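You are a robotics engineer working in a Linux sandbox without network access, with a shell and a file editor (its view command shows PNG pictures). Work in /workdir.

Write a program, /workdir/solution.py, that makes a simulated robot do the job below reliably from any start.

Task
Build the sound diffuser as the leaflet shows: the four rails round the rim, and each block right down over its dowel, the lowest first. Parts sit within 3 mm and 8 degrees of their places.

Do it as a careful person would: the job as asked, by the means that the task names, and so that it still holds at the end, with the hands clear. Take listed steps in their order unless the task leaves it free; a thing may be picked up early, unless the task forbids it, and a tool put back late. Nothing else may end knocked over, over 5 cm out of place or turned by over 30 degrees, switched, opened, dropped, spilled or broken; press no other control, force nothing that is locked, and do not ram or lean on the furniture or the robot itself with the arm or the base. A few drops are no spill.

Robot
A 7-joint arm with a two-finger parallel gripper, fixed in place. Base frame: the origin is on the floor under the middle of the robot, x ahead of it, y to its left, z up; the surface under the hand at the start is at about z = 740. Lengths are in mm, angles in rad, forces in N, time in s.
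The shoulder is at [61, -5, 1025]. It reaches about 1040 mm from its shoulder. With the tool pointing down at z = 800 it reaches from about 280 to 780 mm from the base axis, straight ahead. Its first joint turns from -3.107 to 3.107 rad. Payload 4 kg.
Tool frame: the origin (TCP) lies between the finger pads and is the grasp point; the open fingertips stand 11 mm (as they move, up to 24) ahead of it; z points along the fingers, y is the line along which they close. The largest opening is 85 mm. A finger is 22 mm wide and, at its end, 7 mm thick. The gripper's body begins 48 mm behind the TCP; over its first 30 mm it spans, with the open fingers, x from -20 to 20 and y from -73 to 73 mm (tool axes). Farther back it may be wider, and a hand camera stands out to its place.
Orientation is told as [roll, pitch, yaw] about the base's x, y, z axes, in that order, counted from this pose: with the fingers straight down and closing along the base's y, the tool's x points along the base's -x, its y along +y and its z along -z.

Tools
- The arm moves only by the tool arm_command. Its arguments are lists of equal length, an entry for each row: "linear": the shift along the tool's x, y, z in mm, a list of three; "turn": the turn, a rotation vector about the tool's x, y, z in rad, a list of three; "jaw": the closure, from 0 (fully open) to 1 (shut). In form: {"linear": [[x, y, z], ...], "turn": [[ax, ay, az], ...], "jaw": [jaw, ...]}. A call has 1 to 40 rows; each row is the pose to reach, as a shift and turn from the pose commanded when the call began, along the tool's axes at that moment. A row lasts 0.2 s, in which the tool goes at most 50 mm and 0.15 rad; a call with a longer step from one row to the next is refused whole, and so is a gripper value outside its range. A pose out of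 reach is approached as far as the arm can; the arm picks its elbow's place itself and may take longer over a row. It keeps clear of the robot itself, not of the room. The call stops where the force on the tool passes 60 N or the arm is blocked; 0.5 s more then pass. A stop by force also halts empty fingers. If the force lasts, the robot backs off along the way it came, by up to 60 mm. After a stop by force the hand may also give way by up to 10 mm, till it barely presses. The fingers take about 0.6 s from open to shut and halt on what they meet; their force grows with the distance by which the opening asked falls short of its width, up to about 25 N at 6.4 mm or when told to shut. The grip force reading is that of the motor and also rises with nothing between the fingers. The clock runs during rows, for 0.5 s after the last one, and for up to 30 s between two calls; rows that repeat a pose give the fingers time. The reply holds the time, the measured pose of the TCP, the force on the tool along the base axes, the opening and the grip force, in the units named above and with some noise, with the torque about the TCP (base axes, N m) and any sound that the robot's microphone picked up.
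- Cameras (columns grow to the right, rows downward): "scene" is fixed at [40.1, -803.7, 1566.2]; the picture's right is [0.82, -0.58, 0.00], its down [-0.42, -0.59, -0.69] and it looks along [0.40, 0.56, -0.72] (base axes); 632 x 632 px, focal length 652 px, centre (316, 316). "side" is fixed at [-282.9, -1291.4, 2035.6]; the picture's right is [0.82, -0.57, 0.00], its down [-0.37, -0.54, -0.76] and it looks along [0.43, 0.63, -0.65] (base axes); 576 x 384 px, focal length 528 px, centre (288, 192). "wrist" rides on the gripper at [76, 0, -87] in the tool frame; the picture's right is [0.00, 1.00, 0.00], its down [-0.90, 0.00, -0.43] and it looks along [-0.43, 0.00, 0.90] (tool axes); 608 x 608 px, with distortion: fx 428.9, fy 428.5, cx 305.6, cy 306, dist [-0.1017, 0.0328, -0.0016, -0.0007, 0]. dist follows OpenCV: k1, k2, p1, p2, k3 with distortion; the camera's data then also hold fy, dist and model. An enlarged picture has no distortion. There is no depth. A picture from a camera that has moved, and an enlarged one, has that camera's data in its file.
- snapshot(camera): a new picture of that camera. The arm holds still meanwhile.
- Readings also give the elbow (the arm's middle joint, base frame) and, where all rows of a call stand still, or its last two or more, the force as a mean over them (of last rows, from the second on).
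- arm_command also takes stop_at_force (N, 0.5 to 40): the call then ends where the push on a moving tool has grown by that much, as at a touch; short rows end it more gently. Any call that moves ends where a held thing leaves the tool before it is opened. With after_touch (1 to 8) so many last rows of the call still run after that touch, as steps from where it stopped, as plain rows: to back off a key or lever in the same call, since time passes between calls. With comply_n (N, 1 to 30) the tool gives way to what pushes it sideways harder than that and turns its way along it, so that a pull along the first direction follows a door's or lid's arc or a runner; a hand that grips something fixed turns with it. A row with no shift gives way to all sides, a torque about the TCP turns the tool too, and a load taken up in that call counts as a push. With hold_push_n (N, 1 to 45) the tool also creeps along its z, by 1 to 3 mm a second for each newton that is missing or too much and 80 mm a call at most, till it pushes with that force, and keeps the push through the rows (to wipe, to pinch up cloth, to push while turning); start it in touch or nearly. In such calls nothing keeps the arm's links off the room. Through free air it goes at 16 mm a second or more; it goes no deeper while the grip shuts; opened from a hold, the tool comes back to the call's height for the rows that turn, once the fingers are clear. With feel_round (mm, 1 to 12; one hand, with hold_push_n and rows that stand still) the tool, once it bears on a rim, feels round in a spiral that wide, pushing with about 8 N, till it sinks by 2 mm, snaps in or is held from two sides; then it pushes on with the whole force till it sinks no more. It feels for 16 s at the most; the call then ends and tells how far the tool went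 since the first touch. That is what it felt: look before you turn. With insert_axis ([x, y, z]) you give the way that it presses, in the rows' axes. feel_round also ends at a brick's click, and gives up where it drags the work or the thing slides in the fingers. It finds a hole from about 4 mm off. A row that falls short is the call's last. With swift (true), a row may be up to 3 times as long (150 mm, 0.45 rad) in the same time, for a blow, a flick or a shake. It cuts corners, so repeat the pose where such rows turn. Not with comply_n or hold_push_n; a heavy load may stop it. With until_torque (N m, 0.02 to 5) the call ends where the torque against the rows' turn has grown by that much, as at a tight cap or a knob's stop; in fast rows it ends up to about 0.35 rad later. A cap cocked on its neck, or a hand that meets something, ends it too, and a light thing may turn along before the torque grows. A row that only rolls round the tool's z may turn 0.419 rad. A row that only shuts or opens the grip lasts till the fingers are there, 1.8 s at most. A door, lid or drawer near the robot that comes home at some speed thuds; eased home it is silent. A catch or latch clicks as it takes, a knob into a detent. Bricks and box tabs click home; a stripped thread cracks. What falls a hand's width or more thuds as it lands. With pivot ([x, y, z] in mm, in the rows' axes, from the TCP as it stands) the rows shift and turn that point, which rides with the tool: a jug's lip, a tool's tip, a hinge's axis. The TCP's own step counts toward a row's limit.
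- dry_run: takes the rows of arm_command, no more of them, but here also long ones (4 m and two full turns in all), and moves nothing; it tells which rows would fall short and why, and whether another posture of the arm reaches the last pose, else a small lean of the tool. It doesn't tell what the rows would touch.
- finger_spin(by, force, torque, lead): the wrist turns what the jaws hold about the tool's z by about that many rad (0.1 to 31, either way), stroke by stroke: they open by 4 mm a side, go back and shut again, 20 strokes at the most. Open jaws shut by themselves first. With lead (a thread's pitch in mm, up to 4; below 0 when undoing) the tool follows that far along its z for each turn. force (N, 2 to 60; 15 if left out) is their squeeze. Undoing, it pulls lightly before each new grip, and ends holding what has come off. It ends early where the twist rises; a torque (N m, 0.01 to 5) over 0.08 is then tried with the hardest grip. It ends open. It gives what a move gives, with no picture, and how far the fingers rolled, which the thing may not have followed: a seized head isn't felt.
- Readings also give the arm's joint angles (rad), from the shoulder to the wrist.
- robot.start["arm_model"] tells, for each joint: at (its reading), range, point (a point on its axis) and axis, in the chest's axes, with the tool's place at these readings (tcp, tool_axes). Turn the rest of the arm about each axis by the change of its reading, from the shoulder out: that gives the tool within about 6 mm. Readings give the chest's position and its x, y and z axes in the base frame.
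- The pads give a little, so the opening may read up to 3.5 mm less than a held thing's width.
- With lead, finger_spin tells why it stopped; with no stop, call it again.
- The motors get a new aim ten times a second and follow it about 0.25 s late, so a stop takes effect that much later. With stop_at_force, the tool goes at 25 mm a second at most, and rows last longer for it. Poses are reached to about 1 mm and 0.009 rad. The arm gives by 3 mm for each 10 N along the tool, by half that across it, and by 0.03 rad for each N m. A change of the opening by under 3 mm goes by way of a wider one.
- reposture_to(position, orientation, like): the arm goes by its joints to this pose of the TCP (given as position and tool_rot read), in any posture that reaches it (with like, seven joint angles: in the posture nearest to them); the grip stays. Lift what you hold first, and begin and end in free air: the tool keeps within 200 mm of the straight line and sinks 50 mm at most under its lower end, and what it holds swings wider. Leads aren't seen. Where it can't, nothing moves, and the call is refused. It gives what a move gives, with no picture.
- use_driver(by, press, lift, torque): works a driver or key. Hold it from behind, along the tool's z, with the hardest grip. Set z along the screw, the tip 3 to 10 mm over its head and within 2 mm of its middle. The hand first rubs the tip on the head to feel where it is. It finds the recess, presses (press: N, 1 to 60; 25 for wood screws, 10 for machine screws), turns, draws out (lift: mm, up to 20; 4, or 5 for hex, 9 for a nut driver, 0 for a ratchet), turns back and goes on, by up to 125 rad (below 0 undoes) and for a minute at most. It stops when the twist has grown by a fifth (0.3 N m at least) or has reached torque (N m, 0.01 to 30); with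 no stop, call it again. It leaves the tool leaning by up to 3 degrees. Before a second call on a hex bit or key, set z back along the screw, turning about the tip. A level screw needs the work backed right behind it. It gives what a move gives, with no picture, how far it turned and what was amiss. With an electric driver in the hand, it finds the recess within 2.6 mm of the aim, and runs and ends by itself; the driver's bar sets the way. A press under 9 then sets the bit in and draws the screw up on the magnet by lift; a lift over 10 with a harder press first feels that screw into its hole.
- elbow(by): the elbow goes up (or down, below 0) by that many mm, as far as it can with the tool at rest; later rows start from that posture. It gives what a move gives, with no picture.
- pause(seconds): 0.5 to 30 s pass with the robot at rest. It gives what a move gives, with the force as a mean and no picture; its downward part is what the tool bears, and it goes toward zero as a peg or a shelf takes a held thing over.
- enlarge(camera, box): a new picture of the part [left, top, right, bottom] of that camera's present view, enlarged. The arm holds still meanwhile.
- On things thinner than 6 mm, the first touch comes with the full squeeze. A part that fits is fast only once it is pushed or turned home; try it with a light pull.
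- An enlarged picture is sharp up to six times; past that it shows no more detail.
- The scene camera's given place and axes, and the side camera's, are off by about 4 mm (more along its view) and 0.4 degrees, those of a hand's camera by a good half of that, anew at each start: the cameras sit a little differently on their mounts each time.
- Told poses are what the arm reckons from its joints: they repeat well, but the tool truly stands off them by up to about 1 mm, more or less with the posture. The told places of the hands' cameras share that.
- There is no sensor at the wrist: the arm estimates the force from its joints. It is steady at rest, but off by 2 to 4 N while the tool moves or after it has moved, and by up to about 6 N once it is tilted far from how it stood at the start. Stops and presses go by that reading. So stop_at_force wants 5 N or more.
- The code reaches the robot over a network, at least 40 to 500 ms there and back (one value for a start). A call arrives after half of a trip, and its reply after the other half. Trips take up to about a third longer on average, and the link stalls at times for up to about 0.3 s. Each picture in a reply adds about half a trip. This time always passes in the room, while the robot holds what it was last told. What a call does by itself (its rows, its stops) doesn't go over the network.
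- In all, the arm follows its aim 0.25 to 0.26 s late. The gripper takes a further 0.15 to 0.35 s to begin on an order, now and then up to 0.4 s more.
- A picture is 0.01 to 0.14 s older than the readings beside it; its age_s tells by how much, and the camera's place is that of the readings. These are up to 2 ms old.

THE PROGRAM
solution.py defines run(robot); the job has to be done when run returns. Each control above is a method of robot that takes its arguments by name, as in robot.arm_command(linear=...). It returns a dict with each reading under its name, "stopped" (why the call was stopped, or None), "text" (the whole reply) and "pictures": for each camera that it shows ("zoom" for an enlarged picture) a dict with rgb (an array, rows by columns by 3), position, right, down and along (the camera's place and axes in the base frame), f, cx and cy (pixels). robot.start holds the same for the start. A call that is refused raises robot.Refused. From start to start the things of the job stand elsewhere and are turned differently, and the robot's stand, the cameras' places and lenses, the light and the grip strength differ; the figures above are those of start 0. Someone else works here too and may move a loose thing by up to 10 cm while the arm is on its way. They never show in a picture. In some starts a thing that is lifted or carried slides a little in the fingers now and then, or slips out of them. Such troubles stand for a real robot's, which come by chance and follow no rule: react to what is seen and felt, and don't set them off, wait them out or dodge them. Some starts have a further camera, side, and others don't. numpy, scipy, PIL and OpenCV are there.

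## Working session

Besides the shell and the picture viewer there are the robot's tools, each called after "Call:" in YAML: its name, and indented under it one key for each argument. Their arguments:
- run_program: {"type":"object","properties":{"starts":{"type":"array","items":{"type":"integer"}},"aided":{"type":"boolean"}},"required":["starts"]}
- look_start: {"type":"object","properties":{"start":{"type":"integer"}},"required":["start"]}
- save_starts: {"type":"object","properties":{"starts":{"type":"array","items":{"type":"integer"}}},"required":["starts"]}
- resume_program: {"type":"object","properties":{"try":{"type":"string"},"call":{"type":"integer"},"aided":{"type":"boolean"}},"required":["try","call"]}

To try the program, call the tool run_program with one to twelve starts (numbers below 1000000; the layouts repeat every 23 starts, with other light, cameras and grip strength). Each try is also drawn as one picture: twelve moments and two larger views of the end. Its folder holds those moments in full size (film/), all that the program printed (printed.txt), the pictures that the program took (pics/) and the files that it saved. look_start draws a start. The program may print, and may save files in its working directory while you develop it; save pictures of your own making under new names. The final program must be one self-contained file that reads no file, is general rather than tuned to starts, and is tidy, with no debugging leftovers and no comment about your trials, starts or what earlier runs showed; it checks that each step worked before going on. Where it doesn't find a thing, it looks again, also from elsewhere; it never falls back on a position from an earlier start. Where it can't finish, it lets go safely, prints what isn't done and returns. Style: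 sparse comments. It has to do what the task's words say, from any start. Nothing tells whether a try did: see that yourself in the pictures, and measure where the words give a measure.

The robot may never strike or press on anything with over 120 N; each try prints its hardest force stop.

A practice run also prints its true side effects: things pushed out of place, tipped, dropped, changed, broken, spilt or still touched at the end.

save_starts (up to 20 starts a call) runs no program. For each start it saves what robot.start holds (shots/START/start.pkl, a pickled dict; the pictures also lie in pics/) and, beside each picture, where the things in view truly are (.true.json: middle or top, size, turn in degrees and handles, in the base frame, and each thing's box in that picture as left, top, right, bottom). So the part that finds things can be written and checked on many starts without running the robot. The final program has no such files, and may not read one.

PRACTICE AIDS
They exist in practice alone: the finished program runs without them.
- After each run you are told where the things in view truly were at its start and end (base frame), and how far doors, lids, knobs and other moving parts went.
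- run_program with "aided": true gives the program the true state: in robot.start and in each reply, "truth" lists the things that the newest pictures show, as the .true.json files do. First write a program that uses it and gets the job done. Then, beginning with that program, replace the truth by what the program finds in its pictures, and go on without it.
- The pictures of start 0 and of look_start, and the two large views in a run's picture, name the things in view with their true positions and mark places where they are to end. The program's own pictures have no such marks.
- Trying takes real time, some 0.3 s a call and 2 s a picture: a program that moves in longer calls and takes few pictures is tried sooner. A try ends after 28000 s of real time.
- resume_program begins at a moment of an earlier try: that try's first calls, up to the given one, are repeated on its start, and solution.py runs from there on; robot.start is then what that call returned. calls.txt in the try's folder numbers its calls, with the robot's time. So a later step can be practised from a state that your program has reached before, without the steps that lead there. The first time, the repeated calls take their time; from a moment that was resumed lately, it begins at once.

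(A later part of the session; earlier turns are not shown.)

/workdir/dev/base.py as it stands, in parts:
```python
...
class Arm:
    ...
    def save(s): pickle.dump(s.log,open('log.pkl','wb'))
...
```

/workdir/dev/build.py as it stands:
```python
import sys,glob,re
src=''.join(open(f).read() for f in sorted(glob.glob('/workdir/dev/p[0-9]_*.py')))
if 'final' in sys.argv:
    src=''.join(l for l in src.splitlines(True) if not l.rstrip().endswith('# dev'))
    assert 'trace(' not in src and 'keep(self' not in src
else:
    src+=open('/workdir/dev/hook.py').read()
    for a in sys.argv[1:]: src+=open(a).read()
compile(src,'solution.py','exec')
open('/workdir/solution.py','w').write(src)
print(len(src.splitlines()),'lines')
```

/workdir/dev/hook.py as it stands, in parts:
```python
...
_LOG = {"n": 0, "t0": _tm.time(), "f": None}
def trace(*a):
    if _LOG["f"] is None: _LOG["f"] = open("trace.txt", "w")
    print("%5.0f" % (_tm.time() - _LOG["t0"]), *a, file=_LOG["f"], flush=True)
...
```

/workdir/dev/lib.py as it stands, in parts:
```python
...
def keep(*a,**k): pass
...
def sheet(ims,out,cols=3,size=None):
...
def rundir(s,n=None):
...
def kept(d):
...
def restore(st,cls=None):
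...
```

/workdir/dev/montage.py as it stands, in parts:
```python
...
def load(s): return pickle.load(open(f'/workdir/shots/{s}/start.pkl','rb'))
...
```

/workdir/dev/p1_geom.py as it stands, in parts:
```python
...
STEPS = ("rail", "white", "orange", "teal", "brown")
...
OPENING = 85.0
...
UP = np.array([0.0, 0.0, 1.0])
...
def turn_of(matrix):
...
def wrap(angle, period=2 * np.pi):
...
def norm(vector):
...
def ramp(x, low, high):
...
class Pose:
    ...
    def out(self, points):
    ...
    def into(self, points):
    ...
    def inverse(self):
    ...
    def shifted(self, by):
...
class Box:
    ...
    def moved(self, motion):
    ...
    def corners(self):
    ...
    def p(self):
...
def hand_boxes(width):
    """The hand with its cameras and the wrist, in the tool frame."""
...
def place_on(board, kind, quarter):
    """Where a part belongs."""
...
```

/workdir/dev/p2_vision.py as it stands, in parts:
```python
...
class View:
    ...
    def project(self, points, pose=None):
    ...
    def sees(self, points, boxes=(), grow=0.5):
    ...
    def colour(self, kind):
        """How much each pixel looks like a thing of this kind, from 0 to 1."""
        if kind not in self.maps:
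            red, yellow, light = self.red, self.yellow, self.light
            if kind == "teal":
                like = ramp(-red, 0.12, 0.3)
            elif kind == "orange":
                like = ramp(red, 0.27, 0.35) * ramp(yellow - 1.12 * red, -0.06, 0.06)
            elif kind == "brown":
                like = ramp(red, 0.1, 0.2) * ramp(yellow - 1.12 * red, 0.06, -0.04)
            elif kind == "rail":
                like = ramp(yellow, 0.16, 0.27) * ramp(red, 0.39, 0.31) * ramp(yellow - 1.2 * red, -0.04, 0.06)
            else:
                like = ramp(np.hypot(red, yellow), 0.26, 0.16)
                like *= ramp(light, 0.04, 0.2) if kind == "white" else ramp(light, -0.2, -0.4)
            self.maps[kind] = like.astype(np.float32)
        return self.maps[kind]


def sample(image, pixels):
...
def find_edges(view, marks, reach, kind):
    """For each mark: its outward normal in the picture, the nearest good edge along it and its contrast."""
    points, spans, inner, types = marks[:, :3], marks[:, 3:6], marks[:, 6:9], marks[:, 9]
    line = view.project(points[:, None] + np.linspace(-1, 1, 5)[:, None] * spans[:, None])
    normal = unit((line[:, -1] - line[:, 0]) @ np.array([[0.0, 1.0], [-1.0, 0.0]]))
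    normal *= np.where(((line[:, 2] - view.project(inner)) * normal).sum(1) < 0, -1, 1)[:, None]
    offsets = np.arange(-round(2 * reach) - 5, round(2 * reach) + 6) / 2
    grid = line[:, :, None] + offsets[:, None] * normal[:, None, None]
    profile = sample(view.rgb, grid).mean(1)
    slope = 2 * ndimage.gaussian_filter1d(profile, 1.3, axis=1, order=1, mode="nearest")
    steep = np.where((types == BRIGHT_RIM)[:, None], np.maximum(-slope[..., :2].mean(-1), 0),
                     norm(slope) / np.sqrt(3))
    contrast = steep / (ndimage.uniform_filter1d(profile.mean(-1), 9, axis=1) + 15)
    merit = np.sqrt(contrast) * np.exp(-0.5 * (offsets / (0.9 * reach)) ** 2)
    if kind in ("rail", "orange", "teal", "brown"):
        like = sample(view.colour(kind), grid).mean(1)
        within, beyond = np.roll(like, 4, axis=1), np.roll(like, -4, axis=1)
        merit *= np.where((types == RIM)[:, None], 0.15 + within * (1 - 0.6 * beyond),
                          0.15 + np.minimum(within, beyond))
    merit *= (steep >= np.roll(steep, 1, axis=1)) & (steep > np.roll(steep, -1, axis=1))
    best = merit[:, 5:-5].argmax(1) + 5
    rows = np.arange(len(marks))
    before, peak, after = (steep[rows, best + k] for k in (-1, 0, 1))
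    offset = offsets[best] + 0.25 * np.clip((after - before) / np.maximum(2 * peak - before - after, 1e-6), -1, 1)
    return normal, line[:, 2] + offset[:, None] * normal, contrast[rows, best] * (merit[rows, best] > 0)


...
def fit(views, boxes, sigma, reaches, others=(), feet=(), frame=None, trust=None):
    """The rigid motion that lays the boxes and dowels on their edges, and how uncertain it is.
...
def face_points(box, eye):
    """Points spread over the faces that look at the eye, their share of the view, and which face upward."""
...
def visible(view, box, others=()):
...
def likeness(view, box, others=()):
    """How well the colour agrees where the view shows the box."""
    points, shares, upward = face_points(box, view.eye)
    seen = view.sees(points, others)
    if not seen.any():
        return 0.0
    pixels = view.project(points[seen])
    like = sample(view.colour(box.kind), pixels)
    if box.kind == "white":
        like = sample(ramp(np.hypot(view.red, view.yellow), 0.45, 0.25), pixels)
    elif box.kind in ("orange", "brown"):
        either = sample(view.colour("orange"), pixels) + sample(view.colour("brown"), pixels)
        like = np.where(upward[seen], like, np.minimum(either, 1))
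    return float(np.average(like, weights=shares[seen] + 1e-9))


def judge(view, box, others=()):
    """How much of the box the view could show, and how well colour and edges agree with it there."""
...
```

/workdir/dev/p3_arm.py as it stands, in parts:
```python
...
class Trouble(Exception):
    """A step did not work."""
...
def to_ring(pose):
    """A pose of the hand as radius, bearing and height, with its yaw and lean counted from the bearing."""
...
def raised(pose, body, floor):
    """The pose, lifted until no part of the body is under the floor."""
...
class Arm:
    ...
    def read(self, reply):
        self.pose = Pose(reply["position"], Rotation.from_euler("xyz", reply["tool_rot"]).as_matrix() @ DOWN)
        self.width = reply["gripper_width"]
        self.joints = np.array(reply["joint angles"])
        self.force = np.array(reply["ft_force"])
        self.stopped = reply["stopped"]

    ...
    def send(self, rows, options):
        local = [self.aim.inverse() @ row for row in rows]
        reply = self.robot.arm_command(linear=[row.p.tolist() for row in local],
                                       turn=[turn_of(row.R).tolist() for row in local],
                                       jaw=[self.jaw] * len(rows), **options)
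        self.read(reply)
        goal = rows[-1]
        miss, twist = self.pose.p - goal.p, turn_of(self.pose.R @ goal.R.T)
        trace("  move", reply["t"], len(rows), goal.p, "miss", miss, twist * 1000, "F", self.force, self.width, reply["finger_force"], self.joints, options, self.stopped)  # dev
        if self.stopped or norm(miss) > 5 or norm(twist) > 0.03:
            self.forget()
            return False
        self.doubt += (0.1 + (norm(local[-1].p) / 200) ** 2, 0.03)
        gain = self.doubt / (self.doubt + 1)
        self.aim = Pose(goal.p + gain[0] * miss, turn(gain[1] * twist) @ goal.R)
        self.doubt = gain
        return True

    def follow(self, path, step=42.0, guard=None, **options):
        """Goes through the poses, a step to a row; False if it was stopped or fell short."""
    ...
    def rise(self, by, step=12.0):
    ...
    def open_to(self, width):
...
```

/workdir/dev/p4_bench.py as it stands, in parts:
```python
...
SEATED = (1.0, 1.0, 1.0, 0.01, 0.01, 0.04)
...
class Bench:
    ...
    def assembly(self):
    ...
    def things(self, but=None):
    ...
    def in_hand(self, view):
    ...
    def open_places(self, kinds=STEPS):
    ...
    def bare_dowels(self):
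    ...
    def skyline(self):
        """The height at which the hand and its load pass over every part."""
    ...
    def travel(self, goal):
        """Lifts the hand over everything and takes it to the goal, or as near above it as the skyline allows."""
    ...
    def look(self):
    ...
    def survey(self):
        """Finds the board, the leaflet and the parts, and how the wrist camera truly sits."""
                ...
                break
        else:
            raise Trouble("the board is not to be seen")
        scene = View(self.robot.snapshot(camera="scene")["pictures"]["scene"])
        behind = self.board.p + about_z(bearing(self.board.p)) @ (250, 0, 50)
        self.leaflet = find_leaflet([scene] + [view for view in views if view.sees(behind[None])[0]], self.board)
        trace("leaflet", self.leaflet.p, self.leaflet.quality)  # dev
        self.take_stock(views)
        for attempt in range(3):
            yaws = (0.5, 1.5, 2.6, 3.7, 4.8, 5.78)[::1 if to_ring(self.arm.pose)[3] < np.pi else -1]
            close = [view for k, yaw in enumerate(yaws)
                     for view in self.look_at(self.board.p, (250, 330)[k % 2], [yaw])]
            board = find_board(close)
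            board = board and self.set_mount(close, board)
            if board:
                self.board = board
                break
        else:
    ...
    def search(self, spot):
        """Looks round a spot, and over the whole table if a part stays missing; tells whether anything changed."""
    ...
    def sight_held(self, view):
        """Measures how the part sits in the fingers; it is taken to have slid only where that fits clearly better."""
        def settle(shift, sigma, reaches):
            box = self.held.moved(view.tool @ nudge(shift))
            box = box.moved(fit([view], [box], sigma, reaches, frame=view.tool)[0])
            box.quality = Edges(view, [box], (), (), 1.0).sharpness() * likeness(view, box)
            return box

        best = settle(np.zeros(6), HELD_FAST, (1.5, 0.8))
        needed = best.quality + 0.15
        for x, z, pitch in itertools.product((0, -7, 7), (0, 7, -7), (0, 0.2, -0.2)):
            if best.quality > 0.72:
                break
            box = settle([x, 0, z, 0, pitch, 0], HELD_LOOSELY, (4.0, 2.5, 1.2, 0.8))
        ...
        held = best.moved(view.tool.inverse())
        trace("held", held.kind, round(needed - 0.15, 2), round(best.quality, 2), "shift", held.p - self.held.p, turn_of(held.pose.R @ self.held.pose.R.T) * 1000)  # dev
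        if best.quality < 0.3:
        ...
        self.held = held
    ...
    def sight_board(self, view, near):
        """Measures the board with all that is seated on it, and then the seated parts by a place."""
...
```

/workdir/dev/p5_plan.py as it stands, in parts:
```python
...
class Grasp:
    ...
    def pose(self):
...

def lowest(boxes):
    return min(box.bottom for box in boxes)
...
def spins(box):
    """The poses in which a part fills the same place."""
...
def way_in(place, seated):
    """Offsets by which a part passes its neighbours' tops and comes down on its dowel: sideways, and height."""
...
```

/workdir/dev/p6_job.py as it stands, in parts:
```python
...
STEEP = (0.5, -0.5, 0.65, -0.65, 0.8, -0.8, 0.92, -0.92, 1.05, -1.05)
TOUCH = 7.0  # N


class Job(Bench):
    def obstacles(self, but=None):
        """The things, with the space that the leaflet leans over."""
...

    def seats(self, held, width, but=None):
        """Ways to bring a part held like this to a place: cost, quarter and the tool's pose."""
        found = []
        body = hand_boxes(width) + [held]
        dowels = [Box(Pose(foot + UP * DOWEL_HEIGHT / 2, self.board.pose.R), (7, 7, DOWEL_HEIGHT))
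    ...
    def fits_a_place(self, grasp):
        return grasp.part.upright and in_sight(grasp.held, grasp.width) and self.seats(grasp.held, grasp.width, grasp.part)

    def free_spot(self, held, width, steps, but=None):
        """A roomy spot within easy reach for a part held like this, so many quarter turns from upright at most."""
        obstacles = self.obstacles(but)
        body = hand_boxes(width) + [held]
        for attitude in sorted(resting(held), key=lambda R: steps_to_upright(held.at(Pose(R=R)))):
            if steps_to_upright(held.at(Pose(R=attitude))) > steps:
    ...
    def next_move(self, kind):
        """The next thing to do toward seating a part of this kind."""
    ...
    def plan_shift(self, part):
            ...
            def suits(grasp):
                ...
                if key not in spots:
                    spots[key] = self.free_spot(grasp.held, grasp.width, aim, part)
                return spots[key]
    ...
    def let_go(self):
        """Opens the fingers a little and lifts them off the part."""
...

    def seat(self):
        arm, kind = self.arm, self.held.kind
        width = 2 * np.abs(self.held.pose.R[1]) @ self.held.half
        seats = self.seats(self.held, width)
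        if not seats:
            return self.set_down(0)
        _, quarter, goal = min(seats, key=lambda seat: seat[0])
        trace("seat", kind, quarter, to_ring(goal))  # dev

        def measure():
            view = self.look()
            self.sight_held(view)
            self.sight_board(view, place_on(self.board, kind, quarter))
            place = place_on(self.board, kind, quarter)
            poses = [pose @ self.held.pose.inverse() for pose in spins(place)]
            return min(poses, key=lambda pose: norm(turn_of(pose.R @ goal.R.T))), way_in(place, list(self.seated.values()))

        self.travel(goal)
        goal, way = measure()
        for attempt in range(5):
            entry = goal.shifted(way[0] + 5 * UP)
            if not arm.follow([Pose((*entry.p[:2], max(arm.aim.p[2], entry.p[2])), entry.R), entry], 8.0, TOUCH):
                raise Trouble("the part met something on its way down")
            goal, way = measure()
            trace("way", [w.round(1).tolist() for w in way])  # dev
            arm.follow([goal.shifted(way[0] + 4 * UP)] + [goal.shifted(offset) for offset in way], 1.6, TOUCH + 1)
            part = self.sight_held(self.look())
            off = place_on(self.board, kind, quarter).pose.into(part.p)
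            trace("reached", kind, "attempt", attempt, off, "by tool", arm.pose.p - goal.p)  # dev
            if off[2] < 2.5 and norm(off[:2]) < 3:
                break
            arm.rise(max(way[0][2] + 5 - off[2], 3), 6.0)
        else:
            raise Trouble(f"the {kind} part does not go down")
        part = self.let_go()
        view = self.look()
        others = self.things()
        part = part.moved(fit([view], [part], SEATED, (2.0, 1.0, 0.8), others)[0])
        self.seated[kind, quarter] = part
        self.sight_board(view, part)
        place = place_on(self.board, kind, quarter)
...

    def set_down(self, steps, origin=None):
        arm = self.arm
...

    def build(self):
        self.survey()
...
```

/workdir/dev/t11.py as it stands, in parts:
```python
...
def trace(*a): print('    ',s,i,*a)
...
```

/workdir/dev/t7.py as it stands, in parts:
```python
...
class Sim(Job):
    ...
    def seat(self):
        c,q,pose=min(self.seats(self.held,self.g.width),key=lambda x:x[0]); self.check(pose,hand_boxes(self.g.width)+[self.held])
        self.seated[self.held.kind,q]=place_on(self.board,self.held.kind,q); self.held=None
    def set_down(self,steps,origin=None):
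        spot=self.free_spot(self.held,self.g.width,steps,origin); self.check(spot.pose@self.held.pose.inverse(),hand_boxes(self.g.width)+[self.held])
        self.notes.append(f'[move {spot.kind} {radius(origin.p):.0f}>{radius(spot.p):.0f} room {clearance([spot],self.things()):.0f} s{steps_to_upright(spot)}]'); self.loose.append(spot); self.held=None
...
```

```bash
cd /workdir; python3 - <<'E'
s=open('dev/p4_bench.py').read()
s=s.replace("needed = best.quality + 0.15","needed = best.quality + 0.12").replace("needed - 0.15","needed - 0.12").replace("if best.quality > 0.72:","if best.quality > 0.78:")
open('dev/p4_bench.py','w').write(s)
s=open('dev/p3_arm.py').read()
s=s.replace('''        self.width = reply["gripper_width"]
''','''        self.width, self.squeeze = reply["gripper_width"], reply["finger_force"]
''').replace('self.joints, options, self.stopped)  # dev','self.joints.round(1), options, (self.stopped or "")[:70])  # dev')
open('dev/p3_arm.py','w').write(s)
s=open('dev/p6_job.py').read()
old=s[s.index("    def seat(self):"):s.index("    def set_down(")]
new='''    def seat(self):
        arm, kind = self.arm, self.held.kind
        seats = self.seats(self.held)
        if not seats:
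            return self.set_down(0)
        _, quarter, goal = min(seats, key=lambda seat: seat[0])
        trace("seat", kind, quarter, to_ring(goal))  # dev

        def measure():
            view = self.look()
            self.sight_held(view)
            self.sight_board(view, place_on(self.board, kind, quarter))
            place = place_on(self.board, kind, quarter)
            poses = [pose @ self.held.pose.inverse() for pose in spins(place)]
            return min(poses, key=lambda pose: norm(turn_of(pose.R @ goal.R.T))), way_in(place, list(self.seated.values()))

        self.travel(goal)
        goal, way = measure()
        for aside in RETRIES:
            entry = goal.shifted(way[0] + 5 * UP)
            if not arm.follow([Pose((*entry.p[:2], max(arm.aim.p[2], entry.p[2])), entry.R), entry], 8.0, TOUCH):
                raise Trouble("the part met something on its way down")
            goal, way = measure()
            trace("way", [w.round(1).tolist() for w in way])  # dev
            tried = goal.shifted(goal.R @ aside)
            arm.follow([tried.shifted(offset) for offset in [way[0] + 4 * UP] + way], 1.8, PUSH)
            part = self.sight_held(self.look())
            off = place_on(self.board, kind, quarter).pose.into(part.p)
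            trace("reached", kind, aside, off, "by tool", arm.pose.p - goal.p)  # dev
            if off[2] < 3 and norm(off[:2]) < 3:
                break
            arm.rise(max(way[0][2] + 5 - off[2], 3), 6.0)
        else:
            raise Trouble(f"the {kind} part does not go down")
        part = self.let_go()
        view = self.look()
        self.loose.append(part)
        self.sight_board(view, part)
        self.loose.remove(part)
        place = place_on(self.board, kind, quarter)
        part = place.moved(fit([view], [place], SEATED, (2.5, 1.2, 0.8), self.things())[0])
        trace("seated", kind, place.pose.into(part.p), wrap(part.pose.yaw - place.pose.yaw, np.pi / 2) * 1000, judge(view, part, self.things()))  # dev
        self.seated[kind, quarter] = part
        return True

'''
s=s.replace(old,new)
s=s.replace('''TOUCH = 7.0  # N
''','''TOUCH, PUSH = 7.0, 18.0  # N
RETRIES = ((0, 0, 0), (0, 0, 0), (0.8, 0, 0), (-0.8, 0, 0), (0, 0.8, 0), (0, -0.8, 0))  # in the tool frame
''')
s=s.replace('''    def seats(self, held, width, but=None):
        """Ways to bring a part held like this to a place: cost, quarter and the tool's pose."""
        found = []
''','''    def seats(self, held, but=None):
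        """Ways to bring a part held like this to a place: cost, quarter and the tool's pose."""
        found, width = [], grip_width(held)
''').replace("self.seats(grasp.held, grasp.width, grasp.part)","self.seats(grasp.held, grasp.part)")
s=s.replace('''    def free_spot(self, held, width, steps, but=None):''','''    def free_spot(self, held, steps, but=None):''').replace('''        obstacles = self.obstacles(but)
        body = hand_boxes(width) + [held]
        for attitude''','''        obstacles, width = self.obstacles(but), grip_width(held)
        body = hand_boxes(width) + [held]
        for attitude''').replace("self.free_spot(grasp.held, grasp.width, aim, part)","self.free_spot(grasp.held, aim, part)")
s=s.replace('''        width = 2 * np.abs(self.held.pose.R[1]) @ self.held.half
        for attempt in range(3):
            spot = self.free_spot(self.held, width, steps, origin) or self.free_spot(self.held, width, 2)''','''        for attempt in range(3):
            spot = self.free_spot(self.held, steps, origin) or self.free_spot(self.held, 2)''')
old=s[s.index("    def build(self):"):]
new='''    def recover(self):
        """Frees the hand after a step that went wrong, and looks how things stand."""
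        arm, spot = self.arm, self.arm.pose.p
        arm.follow([arm.aim] * 3)
        self.checked = False
        if self.held and abs(arm.width - grip_width(self.held) + 1) < 3.5:
            return self.set_down(0)
        self.held = None
        if arm.jaw == 1 and arm.width > 5:
            arm.open_to(arm.width + 7)
        arm.follow([raised(arm.aim, self.body(), self.skyline())], 10.0)
        arm.open_to(OPENING)
        self.search(spot)

    def build(self):
        self.survey()
        self.checked = False
        self.outline = cv2.convexHull(np.float32(np.vstack([box.corners() for box in self.things(but=self.leaflet)])[:, :2]))
        setbacks = 0
        while self.open_places() and setbacks < 6:
            try:
                self.next_move(self.open_places()[0][0])()
            except Trouble as trouble:
                trace("TROUBLE", trouble)  # dev
                setbacks += 1
                self.recover()


def run(robot):
    job = Job(robot)
    try:
        job.build()
    except Trouble as trouble:
        print("Trouble:", trouble)
        trace("Trouble", trouble)  # dev
        job.look()  # dev
    keep(job, None)  # dev
    print(len(job.seated), "seated")
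'''
s=s.replace(old,new)
open('dev/p6_job.py','w').write(s)
s=open('dev/p5_plan.py').read()
s=s.replace('''def lowest(boxes):''','''def grip_width(held):
    return 2 * held.half[np.abs(held.pose.R[1]).argmax()]


def lowest(boxes):''')
open('dev/p5_plan.py','w').write(s)
s=open('dev/t7.py').read()
s=s.replace("self.seats(self.held,self.g.width)","self.seats(self.held)").replace("self.free_spot(self.held,self.g.width,steps,origin)","self.free_spot(self.held,steps,origin)")
open('dev/t7.py','w').write(s)
E
python3 dev/t7.py 9 0; python3 dev/build.py
```

```text
9 9
0 11 r36/-5/c5.0 [move rail 779>625 room 83 s0] b29/-17/c2.5 [move brown 800>520 room 123 s0]
1660 lines
```

Call:
run_program:
  starts: [9,16]

```text
start 9: the program did not end by itself; ended at 24160 s after 11307 calls; force stops 0; side effects: none; picture: runs/012_start9/film.png
truly, at the start (base frame, mm): dowel board middle [490.0, 84.0, 755.0], turned -2.0 degrees; frame rail middle [696.0, -376.0, 751.0], turned -1.0 degrees; frame rail middle [481.0, -351.0, 751.0], turned 11.0 degrees; frame rail middle [508.0, 463.0, 751.0], turned 8.0 degrees; frame rail middle [535.0, 582.0, 751.0], turned -146.0 degrees; white block middle [548.0, -66.0, 752.0], turned -85.0 degrees; white block middle [364.0, -126.0, 752.0], turned -84.0 degrees; white block middle [452.0, 246.0, 752.0], turned -83.0 degrees; white block middle [578.0, -276.0, 752.0], turned -125.0 degrees; orange block middle [401.0, 323.0, 765.0], turned -68.0 degrees; orange block middle [678.0, -103.0, 765.0], turned -103.0 degrees; orange block middle [557.0, 305.0, 765.0], turned -96.0 degrees; orange block middle [350.0, 251.0, 765.0], turned -54.0 degrees; teal block middle [421.0, -157.0, 777.0], turned -94.0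 degrees; teal block middle [551.0, 242.0, 777.0], turned 148.0 degrees; teal block middle [593.0, -176.0, 777.0], turned -85.0 degrees
truly, at the end (base frame, mm): dowel board middle [490.0, 84.0, 755.0], turned -2.0 degrees; frame rail middle [392.0, 77.0, 771.0], turned -92.0 degrees; frame rail middle [589.0, 91.0, 771.0], turned 88.0 degrees; frame rail middle [498.0, -15.0, 771.0], turned -2.0 degrees; frame rail middle [483.0, 182.0, 771.0], turned 178.0 degrees; white block middle [489.0, 49.0, 772.0], turned -2.0 degrees; white block middle [526.0, 83.0, 772.0], turned -92.0 degrees; white block middle [491.0, 119.0, 772.0], turned -2.0 degrees; white block middle [455.0, 85.0, 772.0], turned 179.0 degrees; orange block middle [401.0, 323.0, 765.0], turned -68.0 degrees; orange block middle [678.0, -103.0, 765.0], turned -103.0 degrees; orange block middle [557.0, 305.0, 765.0], turned -96.0 degrees; orange block middle [350.0, 251.0, 765.0], turned -54.0 degrees; teal block middle [421.0, -157.0, 777.0], turned -94.0 degrees; teal block middle [551.0, 242.0, 777.0], turned 148.0 degrees; teal block middle [593.0, -176.0, 777.0], turned -85.0 degrees

start 16: the program did not end by itself; ended at 24892 s after 10850 calls; force stops 0; side effects: none; picture: runs/012_start16/film.png
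truly, at the start (base frame, mm): dowel board middle [651.0, -77.0, 755.0], turned -105.0 degrees; frame rail middle [552.0, -605.0, 751.0], turned -158.0 degrees; frame rail middle [439.0, -475.0, 751.0], turned 159.0 degrees; frame rail middle [609.0, 304.0, 751.0], turned -3.0 degrees; frame rail middle [607.0, 377.0, 751.0], turned 0.0 degrees; white block middle [429.0, -170.0, 752.0], turned -75.0 degrees; white block middle [404.0, -256.0, 752.0], turned -81.0 degrees; white block middle [398.0, -29.0, 752.0], turned -138.0 degrees; white block middle [483.0, -363.0, 752.0], turned -110.0 degrees; orange block middle [597.0, 220.0, 765.0], turned -94.0 degrees; orange block middle [637.0, -258.0, 765.0], turned -86.0 degrees; orange block middle [614.0, 134.0, 765.0], turned -97.0 degrees; orange block middle [517.0, 253.0, 765.0], turned 15.0 degrees; teal block middle [579.0, -319.0, 777.0], turned -75.0 degrees; teal block middle [543.0, 105.0, 777.0], turned -93.0 degrees; teal block middle [640.0, -413.0, 777.0], turned 163.0 degrees
truly, at the end (base frame, mm): dowel board middle [651.0, -77.0, 755.0], turned -104.0 degrees; frame rail middle [553.0, -63.0, 771.0], turned -105.0 degrees; frame rail middle [748.0, -92.0, 771.0], turned -104.0 degrees; frame rail middle [636.0, -175.0, 771.0], turned -15.0 degrees; frame rail middle [665.0, 20.0, 771.0], turned -14.0 degrees; white block middle [659.0, -44.0, 772.0], turned 75.0 degrees; white block middle [642.0, -111.0, 772.0], turned -105.0 degrees; white block middle [684.0, -86.0, 772.0], turned -104.0 degrees; white block middle [616.0, -69.0, 772.0], turned -15.0 degrees; orange block middle [597.0, 220.0, 765.0], turned -94.0 degrees; orange block middle [637.0, -258.0, 765.0], turned -86.0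 degrees; orange block middle [614.0, 134.0, 765.0], turned -97.0 degrees; orange block middle [517.0, 253.0, 765.0], turned 15.0 degrees; teal block middle [579.0, -319.0, 777.0], turned -75.0 degrees; teal block middle [543.0, 105.0, 777.0], turned -93.0 degrees; teal block middle [640.0, -413.0, 777.0], turned 163.0 degrees
```

```bash
cd /workdir; du -sh runs/012*; for s in 9 16; do grep -v "move\|picture" runs/012_start$s/trace.txt | cut -c1-170 | head -120 > /tmp/t$s.txt; done; grep -n "seated\|TROUBLE\|stock\|reached" /tmp/t9.txt | head -40; grep -v move runs/012_start9/trace.txt | tail -12 | cut -c1-200
```

```text
3.8G	runs/012_start16
3.2G	runs/012_start9
4:   48 stock: gone [] come [('brown', array([630., 250., 790.]), 0.74), ('brown', array([645., -16., 790.]), 0.7), ('brown', array([ 794., -132.,  790.]), 0.69), ('brown',
18:  137 reached rail (0, 0, 0) [-0.12  0.14 -0.01] by tool [ 0.03 -0.08  0.06]
20:  142 seated rail [-0.06  0.29  0.12] -0.825103209160627 (0.8671723553805143, 0.9811390509616816)
30:  190 reached rail (0, 0, 0) [-0.55 -0.17  0.5 ] by tool [0.19 0.01 0.25]
32:  196 seated rail [-0.45  0.12  0.37] -1.3642593422291682 (0.8004930038129103, 0.9858923720191103)
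42:  269 reached rail (0, 0, 0) [0.54 0.05 0.07] by tool [-0.21  0.48 -0.02]
44:  276 seated rail [0.49 0.13 0.36] -2.2500499304782817 (0.6761831599180427, 0.9848484848484849)
54:  329 reached rail (0, 0, 0) [1.53 0.42 0.28] by tool [ 1.65 -0.33  0.55]
56:  336 seated rail [-0.04  0.15  1.24] -4.135149107046376 (0.733333333333333, 0.9833333333333333)
65:  385 reached white (0, 0, 0) [ 0.95 -0.14  0.58] by tool [ 0.43 -0.25  0.53]
67:  393 seated white [ 0.73 -0.21  1.01] -2.570049246653605 (1.0000000000000002, 0.8937968574314372)
76:  449 reached white (0, 0, 0) [-0.05 -0.33  0.97] by tool [-0.02  0.2   1.32]
78:  456 seated white [ 0.17 -0.17  1.21] -5.152965597086334 (0.9999999999999996, 0.9775784753363229)
88:  514 reached white (0, 0, 0) [-0.12  0.51  0.86] by tool [0.41 0.08 0.82]
90:  521 seated white [0.05 0.49 1.01] 1.0127290610995043 (1.0000000000000002, 0.9570815450643777)
99:  577 reached white (0, 0, 0) [-0.24  0.16  0.8 ] by tool [-0.01 -0.13  0.85]
101:  585 seated white [-0.08  0.23  1.09] 7.212604735999495 (1.0000000000000004, 0.9785407725321889)
104:  626 stock: gone [('orange', array([351., 250., 765.]), 0.26)] come []
107:  651 stock: gone [('orange', array([351., 250., 765.]), 0.26)] come []
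111:  682 stock: gone [('orange', array([351., 250., 765.]), 0.25)] come []
116:  716 stock: gone [('orange', array([351., 250., 765.]), 0.28)] come []
119:  745 stock: gone [('orange', array([351., 250., 765.]), 0.27)] come []
27945 picture 4232
27948 take orange [350.69 250.18 765.  ] ring [383.52   0.71 794.34   1.48   0.     0.  ] held [ 0.    0.   29.34] open 50.0 0.5
27962 picture 4233
27962 stock: gone [('orange', array([351., 250., 765.]), 0.27)] come []
27964   elbow [ 1.07  0.45  0.5   2.   -0.31  0.77 -1.34]
27969 picture 4234
27970   elbow [ 1.31  0.24  0.76  1.71 -0.17  1.26 -2.25]
27976 picture 4235
27977   elbow [ 1.13  0.21  0.52  1.71 -0.11  1.25 -0.81]
27984 picture 4236
27989 picture 4237
27992 take orange [350.65 250.18 765.  ] ring [383.5    0.71 794.34   1.48   0.     0.  ] held [ 0.    0.   29.34] open 50.0 0.5
```

```bash
cd /workdir; python3 - <<'E'
import pickle,os,shutil,glob
for s in (9,16):
    d=f'runs/012_start{s}'
    with open(d+'/kept.pkl','rb') as f, open(d+'/k2.pkl','wb') as g:
        for i in range(100): pickle.dump(pickle.load(f),g)
    os.replace(d+'/k2.pkl',d+'/kept.pkl'); shutil.rmtree(d+'/pics')
    L=open(d+'/trace.txt').readlines()[:600]; open(d+'/trace.txt','w').writelines(L)
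E
python3 - <<'E'
s=open('/workdir/dev/hook.py').read()
s=s.replace('''def trace(*a):
''','''_LIMIT = 2400
def trace(*a):
    if _tm.time() - _LOG["t0"] > _LIMIT: raise SystemExit("dev watchdog")
''')
open('/workdir/dev/hook.py','w').write(s)
E
grep -v "move" runs/012_start9/trace.txt | grep -A8 "take orange" | head -12 | cut -c1-150;  grep -v "move\|picture" runs/012_start16/trace.txt | cut -c1-170 | grep "seated\|TROUBLE\|stock\|pull\|set down\|held.*shift" | head -60;  grep -v "move" runs/012_start16/trace.txt | grep -A4 "take orange" | head -6 | cut -c1-150
```

```text
  586 take orange [350.69 250.17 765.  ] ring [383.51   0.71 794.34   1.49   0.     0.  ] held [ 0.    0.   29.34] open 50.0 0.5
  592 picture 63
  596 picture 64
  601 picture 65
  607 picture 66
  613 picture 67
  615 take orange [350.74 250.21 765.  ] ring [383.58   0.71 794.34   1.48   0.     0.  ] held [ 0.    0.   29.34] open 50.0 0.5
  626 picture 68
  626 stock: gone [('orange', array([351., 250., 765.]), 0.26)] come []
  630 picture 69
  631   elbow [ 1.28  0.23  0.72  1.71 -0.16  1.25 -2.25]
  635 picture 70
   53 stock: gone [] come [('brown', array([685., 115., 790.]), 0.79), ('brown', array([659., 205., 790.]), 0.77), ('brown', array([ 713., -304.,  790.]), 0.76), ('brown'
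  137 held rail 0.92 0.92 shift [-0.02  0.12 -0.52] [-0.25 -1.07 -3.1 ]
  146 held rail 0.87 0.87 shift [ 0.02 -0.04 -0.43] [0.3  0.36 1.5 ]
  153 held rail 0.89 0.89 shift [-0.   -0.05  0.03] [0.74 2.46 1.11]
  160 seated rail [-0.12 -0.3  -0.15] -0.9897576776380923 (0.9336536421021459, 0.9819546222811378)
  192 held rail 0.81 0.81 shift [-0.45  0.06 -0.55] [0.1  1.45 1.21]
  198 held rail 0.87 0.87 shift [ 0.   -0.06 -0.29] [ 0.66 -1.07  0.43]
  208 held rail 0.93 0.93 shift [-0.01 -0.01  0.15] [ 0.45 -0.31 -0.3 ]
  215 seated rail [-0.53 -0.11 -0.08] -3.156095207507814 (0.9335996047505088, 0.9739781262534581)
  243 held rail 0.74 0.74 shift [0.08 0.16 0.62] [-0.52  3.3   1.97]
  250 held rail 0.9 0.9 shift [ 0.01 -0.16 -0.45] [ 0.38 -1.19  1.98]
  260 held rail 0.83 0.83 shift [ 0.03  0.01 -0.27] [ 0.23 -0.98 -0.83]
  268 seated rail [-0.09 -0.29  0.09] 1.336164517896976 (0.9311508992128106, 0.9860354430653342)
  269 pull [ 550.27 -604.81  751.  ] [ 539.88 -576.67  751.  ] [807.06  -0.9  760.05   2.86  -0.09  -0.33] [777.9   -0.89 760.05   2.78  -0.12  -0.32]
  349 held rail 0.9 0.9 shift [0.56 0.14 0.56] [ 1.54  0.09 -2.99]
  356 held rail 0.89 0.89 shift [-0.06 -0.06  0.12] [ 0.19 -1.03  1.6 ]
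  367 held rail 0.93 0.93 shift [ 0.08 -0.01  0.06] [-0.12 -1.61  0.86]
  373 seated rail [ 0.   -0.05 -0.01] -3.444164017322393 (0.7999999999999999, 0.9857142857142858)
  410 held white 0.92 0.92 shift [ 0.38  0.   -1.11] [ 1.45 -0.5  -1.06]
  419 held white 0.94 0.94 shift [ 0.09  0.01 -0.15] [ 0.62 -0.7  -1.37]
  429 held white 0.94 0.94 shift [ 0.06  0.02 -0.04] [-0.64 -2.35 -0.6 ]
  437 seated white [ 0.02 -0.32  0.53] 6.309643565750589 (1.0000000000000002, 0.9757498394626721)
  480 held white 0.7 0.7 shift [-0.    0.01 -1.32] [ 1.54 -2.2  -0.05]
  490 held white 0.93 0.93 shift [-0.3   0.    0.81] [ 1.66 -0.54 -0.53]
  504 held white 0.93 0.93 shift [-0.    0.    0.02] [ 1.03 -2.15 -0.26]
  513 seated white [-0.06  0.01  0.5 ] -2.3554547706177154 (1.0000000000000004, 0.9785407725321889)
  552 held white 0.77 0.77 shift [-0.31  0.14 -0.84] [ 0.84  1.15 -0.73]
  563 held white 0.89 0.89 shift [ 0.06 -0.01 -0.1 ] [1.74 1.44 0.17]
  577 held white 0.84 0.84 shift [0.01 0.02 0.01] [ 0.34 -1.91 -0.5 ]
  586 seated white [0.55 0.06 0.46] -5.987242702369278 (0.9999999999999998, 0.9785407725321889)
  622 held white 0.89 0.89 shift [ 0.52 -0.01 -0.08] [-2.35  0.42  0.99]
  630 held white 0.95 0.95 shift [ 0.17  0.04 -0.34] [ 0.72 -0.9  -1.03]
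  640 held white 0.96 0.96 shift [-0.01 -0.    0.01] [ 0.5  -0.8   0.07]
  645 held white 0.95 0.95 shift [ 0.01  0.   -0.02] [-0.23 -0.12 -0.57]
  655 held white 0.96 0.96 shift [-0.02 -0.    0.05] [-0.03 -1.27  0.27]
  662 seated white [0.3  0.03 0.48] -0.7331974491417981 (0.9999999999999999, 0.9785407725321889)
  738 stock: gone [('orange', array([517., 252., 765.]), 0.3)] come []
  774 stock: gone [('orange', array([517., 252., 765.]), 0.3)] come []
  809 stock: gone [('orange', array([517., 252., 765.]), 0.29)] come []
  917 stock: gone [('orange', array([517., 252., 765.]), 0.29)] come []
  992 stock: gone [('orange', array([517., 252., 765.]), 0.3)] come []
 1029 stock: gone [('orange', array([517., 252., 765.]), 0.26)] come []
 1066 stock: gone [('orange', array([517., 252., 765.]), 0.3)] come []
 1104 stock: gone [('orange', array([517., 252., 765.]), 0.28)] come []
 1142 stock: gone [('orange', array([517., 252., 765.]), 0.29)] come []
 1178 stock: gone [('orange', array([517., 252., 765.]), 0.29)] come []
 1213 stock: gone [('orange', array([517., 252., 765.]), 0.29)] come []
 1251 stock: gone [('orange', array([517., 252., 765.]), 0.28)] come []
 1292 stock: gone [('orange', array([517., 252., 765.]), 0.28)] come []
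  663 take orange [516.45 251.72 765.  ] ring [521.26   0.5  794.34   1.33   0.     0.  ] held [ 0.    0.   29.34] open 50.0 0.5
  670 picture 70
  674 picture 71
  675   elbow [ 0.65  0.53  0.27  1.22 -0.14  1.41 -2.34]
  680 picture 72
--
```

```bash
cd /workdir; cat > dev/t13.py <<'E'
exec(open('/workdir/dev/lib.py').read())
ims=[]
for s,ids in ((9,(63,68,65)),(16,(70,75,72))):
  K=kept(rundir(s,'012'))
  for i in ids:
    b,v=restore(K[i]); ims.append(v.rgb.astype(np.uint8))
    print(s,i,'grey',v.grey)
    for p in b.loose:
        if visible(v,p,b.things(but=p))>.45 and p.kind in('orange','brown'):
            pts,sh,up=face_points(p,v.eye); seen=v.sees(pts,b.things(but=p)); px=v.project(pts)
            f=lambda m: np.array([np.median(sample(x,px[m])) for x in (v.red,v.yellow,v.light)]) if m.any() else None
            print('   ',p.kind,p.p.round(),'top',f(seen&up),'side',f(seen&~up),'like %.2f judge %.2f'%(likeness(v,p,b.things(but=p)),judge(v,p,b.things(but=p))[1]))
sheet(ims,'/workdir/view/m1.png',3,500)
E
python3 dev/t13.py
```

```text
9 63 grey [4.92 4.97 5.01]
    orange [401. 323. 765.] top [ 0.46  0.51 -0.21] side [ 0.42  0.44 -0.63] like 0.80 judge 0.62
    orange [351. 250. 765.] top [ 0.48  0.52 -0.31] side [ 0.44  0.47 -0.85] like 0.56 judge 0.30
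9 68 grey [5.02 5.07 5.1 ]
    orange [402. 323. 765.] top [ 0.46  0.51 -0.23] side [ 0.43  0.46 -0.63] like 0.84 judge 0.67
    orange [351. 250. 765.] top [ 0.47  0.49 -0.3 ] side [ 0.44  0.47 -0.85] like 0.52 judge 0.26
9 65 grey [5.03 5.07 5.11]
    orange [402. 323. 765.] top [ 0.47  0.61 -0.19] side [ 0.38  0.37 -0.66] like 0.97 judge 0.89
    orange [351. 250. 765.] top [ 0.49  0.67 -0.27] side [ 0.32  0.24 -0.62] like 0.94 judge 0.83
16 70 grey [4.9  4.86 4.85]
    orange [596. 218. 765.] top [ 0.52  0.86 -0.2 ] side [ 0.4   0.36 -0.47] like 0.98 judge 0.85
    orange [516. 252. 765.] top [ 0.49  0.55 -0.36] side [ 0.48  0.48 -0.78] like 0.58 judge 0.33
16 75 grey [4.77 4.73 4.72]
    orange [596. 218. 765.] top [ 0.53  0.9  -0.22] side [ 0.42  0.39 -0.48] like 0.99 judge 0.87
    orange [517. 252. 765.] top [ 0.49  0.54 -0.35] side [ 0.5   0.53 -0.81] like 0.57 judge 0.32
16 72 grey [4.86 4.82 4.81]
    orange [613. 132. 765.] top [ 0.53  0.87 -0.24] side [ 0.29  0.23 -0.48] like 0.97 judge 0.56
    orange [596. 219. 765.] top [ 0.52  0.8  -0.3 ] side None like 1.00 judge 0.95
    orange [516. 252. 765.] top [ 0.51  0.65 -0.32] side [ 0.34  0.24 -0.61] like 0.87 judge 0.73
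```

View /workdir/view/m1.png

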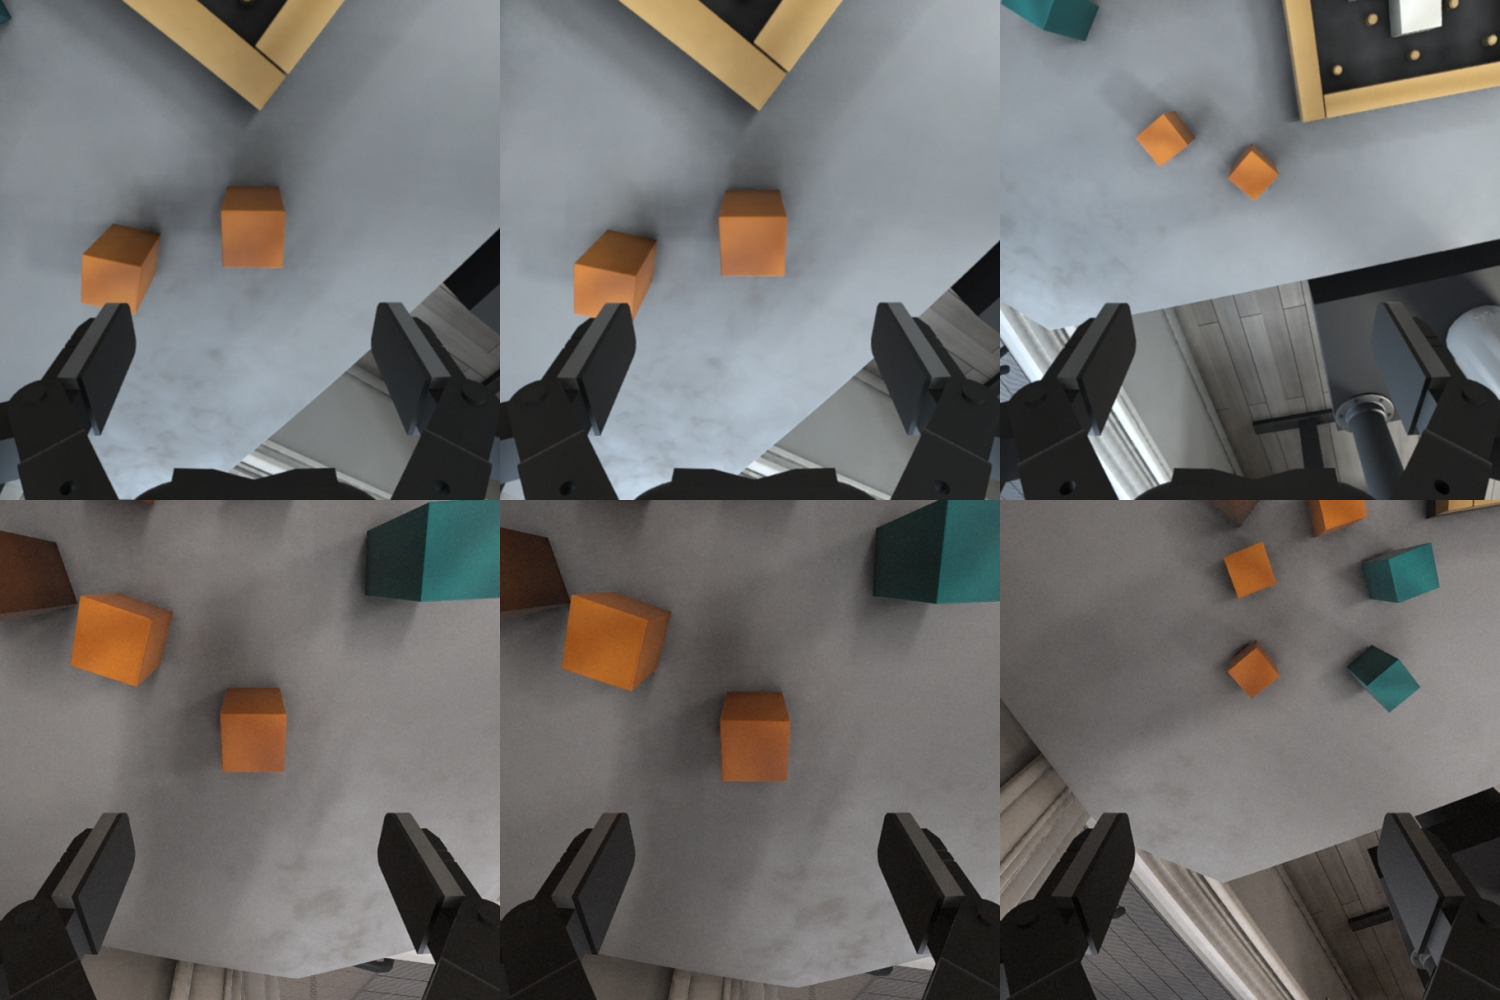

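```bash
cd /workdir; cat > dev/t13.py <<'E'
exec(open('/workdir/dev/lib.py').read())
rows=[]
for s,run in ((9,'012'),(16,'012'),(12,'008'),(36,'008')):
  d=rundir(s,run)
  try: K=kept(d)
  except Exception as e: print(e); continue
  last=None
  for i,k in enumerate(K):
    if k['loose']: last=k; break
  full=[k for k in K if len(k['loose'])>=19]
  for i,k in enumerate(K[:72]):
    if k['picture'] is None: continue
    if len(k['loose'])==0 or k['board'] is None:
        f=full[-1] if run=='008' else full[len(full)//2]; k=dict(k,loose=f['loose'],board=f['board'],mount=f['mount'],leaflet=f['leaflet'])
    b,v=restore(k)
    for p in b.loose+list(b.seated.values())+b.in_hand(v):
        o=b.things(but=p)+([] if p not in b.things() else b.in_hand(v))
        pts,sh,up=face_points(p,v.eye); seen=v.sees(pts,o,2.0); px=v.project(pts)
        for t,m in ((1,seen&up),(0,seen&~up)):
            if sh[m].sum()>.25: rows.append((STEPS.index(p.kind),t,s,*[np.median(sample(x,px[m])) for x in (v.red,v.yellow,v.light)]))
R=np.array(rows); np.save('/workdir/dev/col.npy',R)
im=np.full((600,1200,3),255,np.uint8)
for k,t,s,r,y,l in R:
    c=[(200,160,0),(0,0,255),(255,60,0),(0,160,160),(60,20,10)][int(k)]
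    for q in ((300+r*330,480-y*400),(900+r*330,130-l*200)):
        cv2.circle(im,(int(q[0]),int(q[1])),2,c,-1 if t else 1)
for x in np.arange(-.8,.9,.2):
    for o in (300,900): cv2.line(im,(int(o+x*330),0),(int(o+x*330),600),(200,200,200)); cv2.putText(im,'%.1f'%x,(int(o+x*330)-10,595),0,.4,(0,0,0))
for y in np.arange(-.2,1.2,.2): cv2.putText(im,'%.1f'%y,(0,int(480-y*400)),0,.4,(0,0,0)); cv2.line(im,(0,int(480-y*400)),(600,int(480-y*400)),(220,220,220))
for y in np.arange(-2,.7,.5): cv2.putText(im,'%.1f'%y,(600,int(130-y*200)),0,.4,(0,0,0)); cv2.line(im,(600,int(130-y*200)),(1200,int(130-y*200)),(220,220,220))
Image.fromarray(im).save('/workdir/view/m1.png')
E
timeout 500 python3 dev/t13.py
```

```text
(no output)
```

View /workdir/view/m1.png

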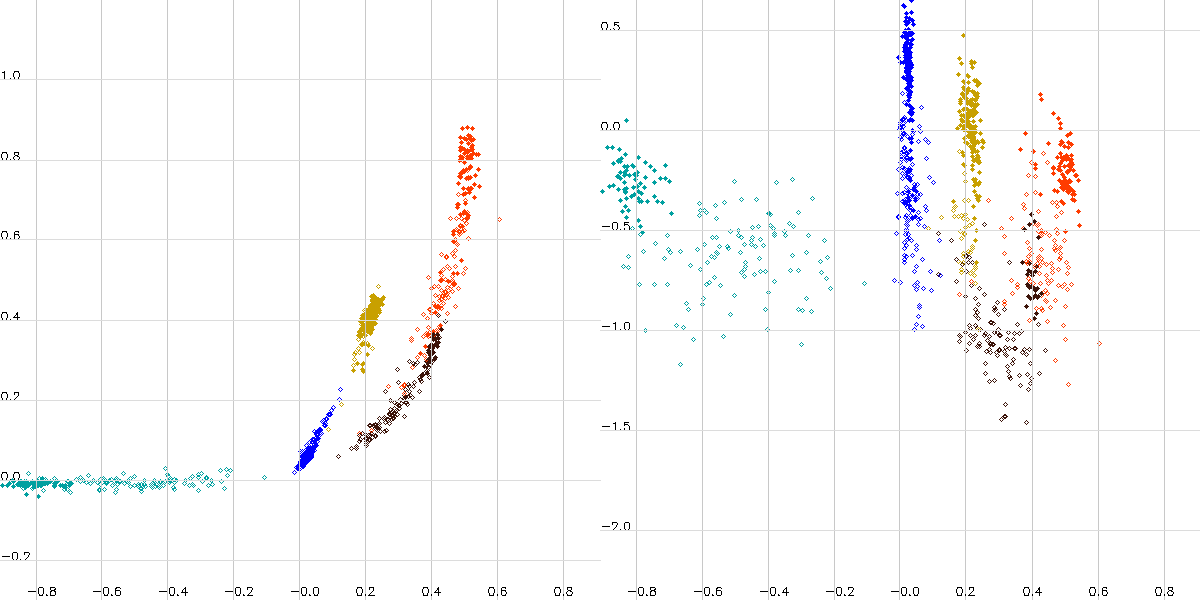

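```bash
cd /workdir; python3 - <<'E'
s=open('dev/p2_vision.py').read()
old=s[s.index('            elif kind == "orange":'):s.index('            elif kind == "rail":')]
new='''            elif kind == "warm":
                like = np.maximum(ramp(red, 0.28, 0.35), ramp(red, 0.1, 0.2) * ramp(yellow - 1.12 * red, 0.06, -0.04))
            elif kind in ("orange", "brown"):
                glow = (yellow + 0.5 * light - 0.17) * (1 if kind == "orange" else -1)
                like = self.colour("warm") * ramp(glow, -0.16, -0.04)
'''
s=s.replace(old,new)
s=s.replace('''        either = sample(view.colour("orange"), pixels) + sample(view.colour("brown"), pixels)
        like = np.where(upward[seen], like, np.minimum(either, 1))
''','''        warm = sample(view.colour("warm"), pixels)
        like = np.where(upward[seen], 0.5 * (like + warm), warm)
''')
s=s.replace('''        like = sample(view.colour(kind), grid).mean(1)
        within''','''        like = sample(view.colour("warm" if kind in ("orange", "brown") else kind), grid).mean(1)
        within''')
open('dev/p2_vision.py','w').write(s)
E
cat > dev/t14.py <<'E'
exec(open('/workdir/dev/lib.py').read())
for s in (9,16):
  K=kept(rundir(s,'012'))
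  for i in range(1,len(K)-1):
    if len(K[i+1]['seated'])>len(K[i]['seated']) and len(K[i]['seated'])>=3:
        _,v=restore(K[i]); n,_=restore(dict(K[i+1],picture=None))
        key=[k for k in n.seated if k not in K[i]['seated']][0]; near=place_on(n.board,*key)
        S=(2,2,2,.002,.002,.03); out=[]
        rails=[place_on(n.board,*k) for k in n.seated if k[0]=='rail']
        for name,boxes,feet in (('dowels',[],n.bare_dowels()),('rails',rails,()),('part',[near],())):
            m,sp=fit([v],boxes,S,(2.5,1.2,1.0),n.loose+[b for b in n.assembly() if all(norm(b.p-c.p)>5 for c in boxes)],feet,Pose(near.p))
            out+=[name,v.tool.R.T@(m.out(near.p)-near.p)*[1,1,-1]]
        print(s,i,key,*out)
E
python3 dev/t14.py
```

```text
9 38 ('rail', 3) dowels [ 0.16 -0.12  0.2 ] rails [ 0.39 -0.09  0.69] part [ 0.26 -0.15  1.3 ]
9 44 ('white', 3) dowels [0.1  0.03 0.17] rails [0.31 0.29 0.15] part [0.77 0.23 1.06]
9 50 ('white', 0) dowels [ 0.11 -0.01  0.47] rails [ 0.3  -0.04  0.32] part [ 0.18 -0.13  1.26]
9 56 ('white', 2) dowels [ 0.07 -0.02  0.32] rails [ 0.22 -0.12  0.55] part [0.49 0.04 1.04]
9 62 ('white', 1) dowels [ 0.02 -0.01  0.39] rails [ 0.09 -0.2   0.7 ] part [ 0.2  -0.07  1.08]
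16 43 ('rail', 0) dowels [-0.08  0.02 -0.09] rails [-0.22  0.08  0.23] part [-0.04  0.05 -0.01]
16 49 ('white', 3) dowels [0.04 0.01 0.07] rails [-0.29  0.15 -0.24] part [0.02 0.33 0.53]
16 55 ('white', 0) dowels [0.02 0.01 0.06] rails [-0.36 -0.07 -0.37] part [-0.06  0.01  0.5 ]
16 61 ('white', 2) dowels [-0.   -0.02 -0.01] rails [-0.16  0.29 -0.3 ] part [ 0.51 -0.08  0.43]
16 69 ('white', 1) dowels [0.03 0.03 0.07] rails [-0.24  0.02 -0.31] part [-0.09 -0.3   0.44]
```

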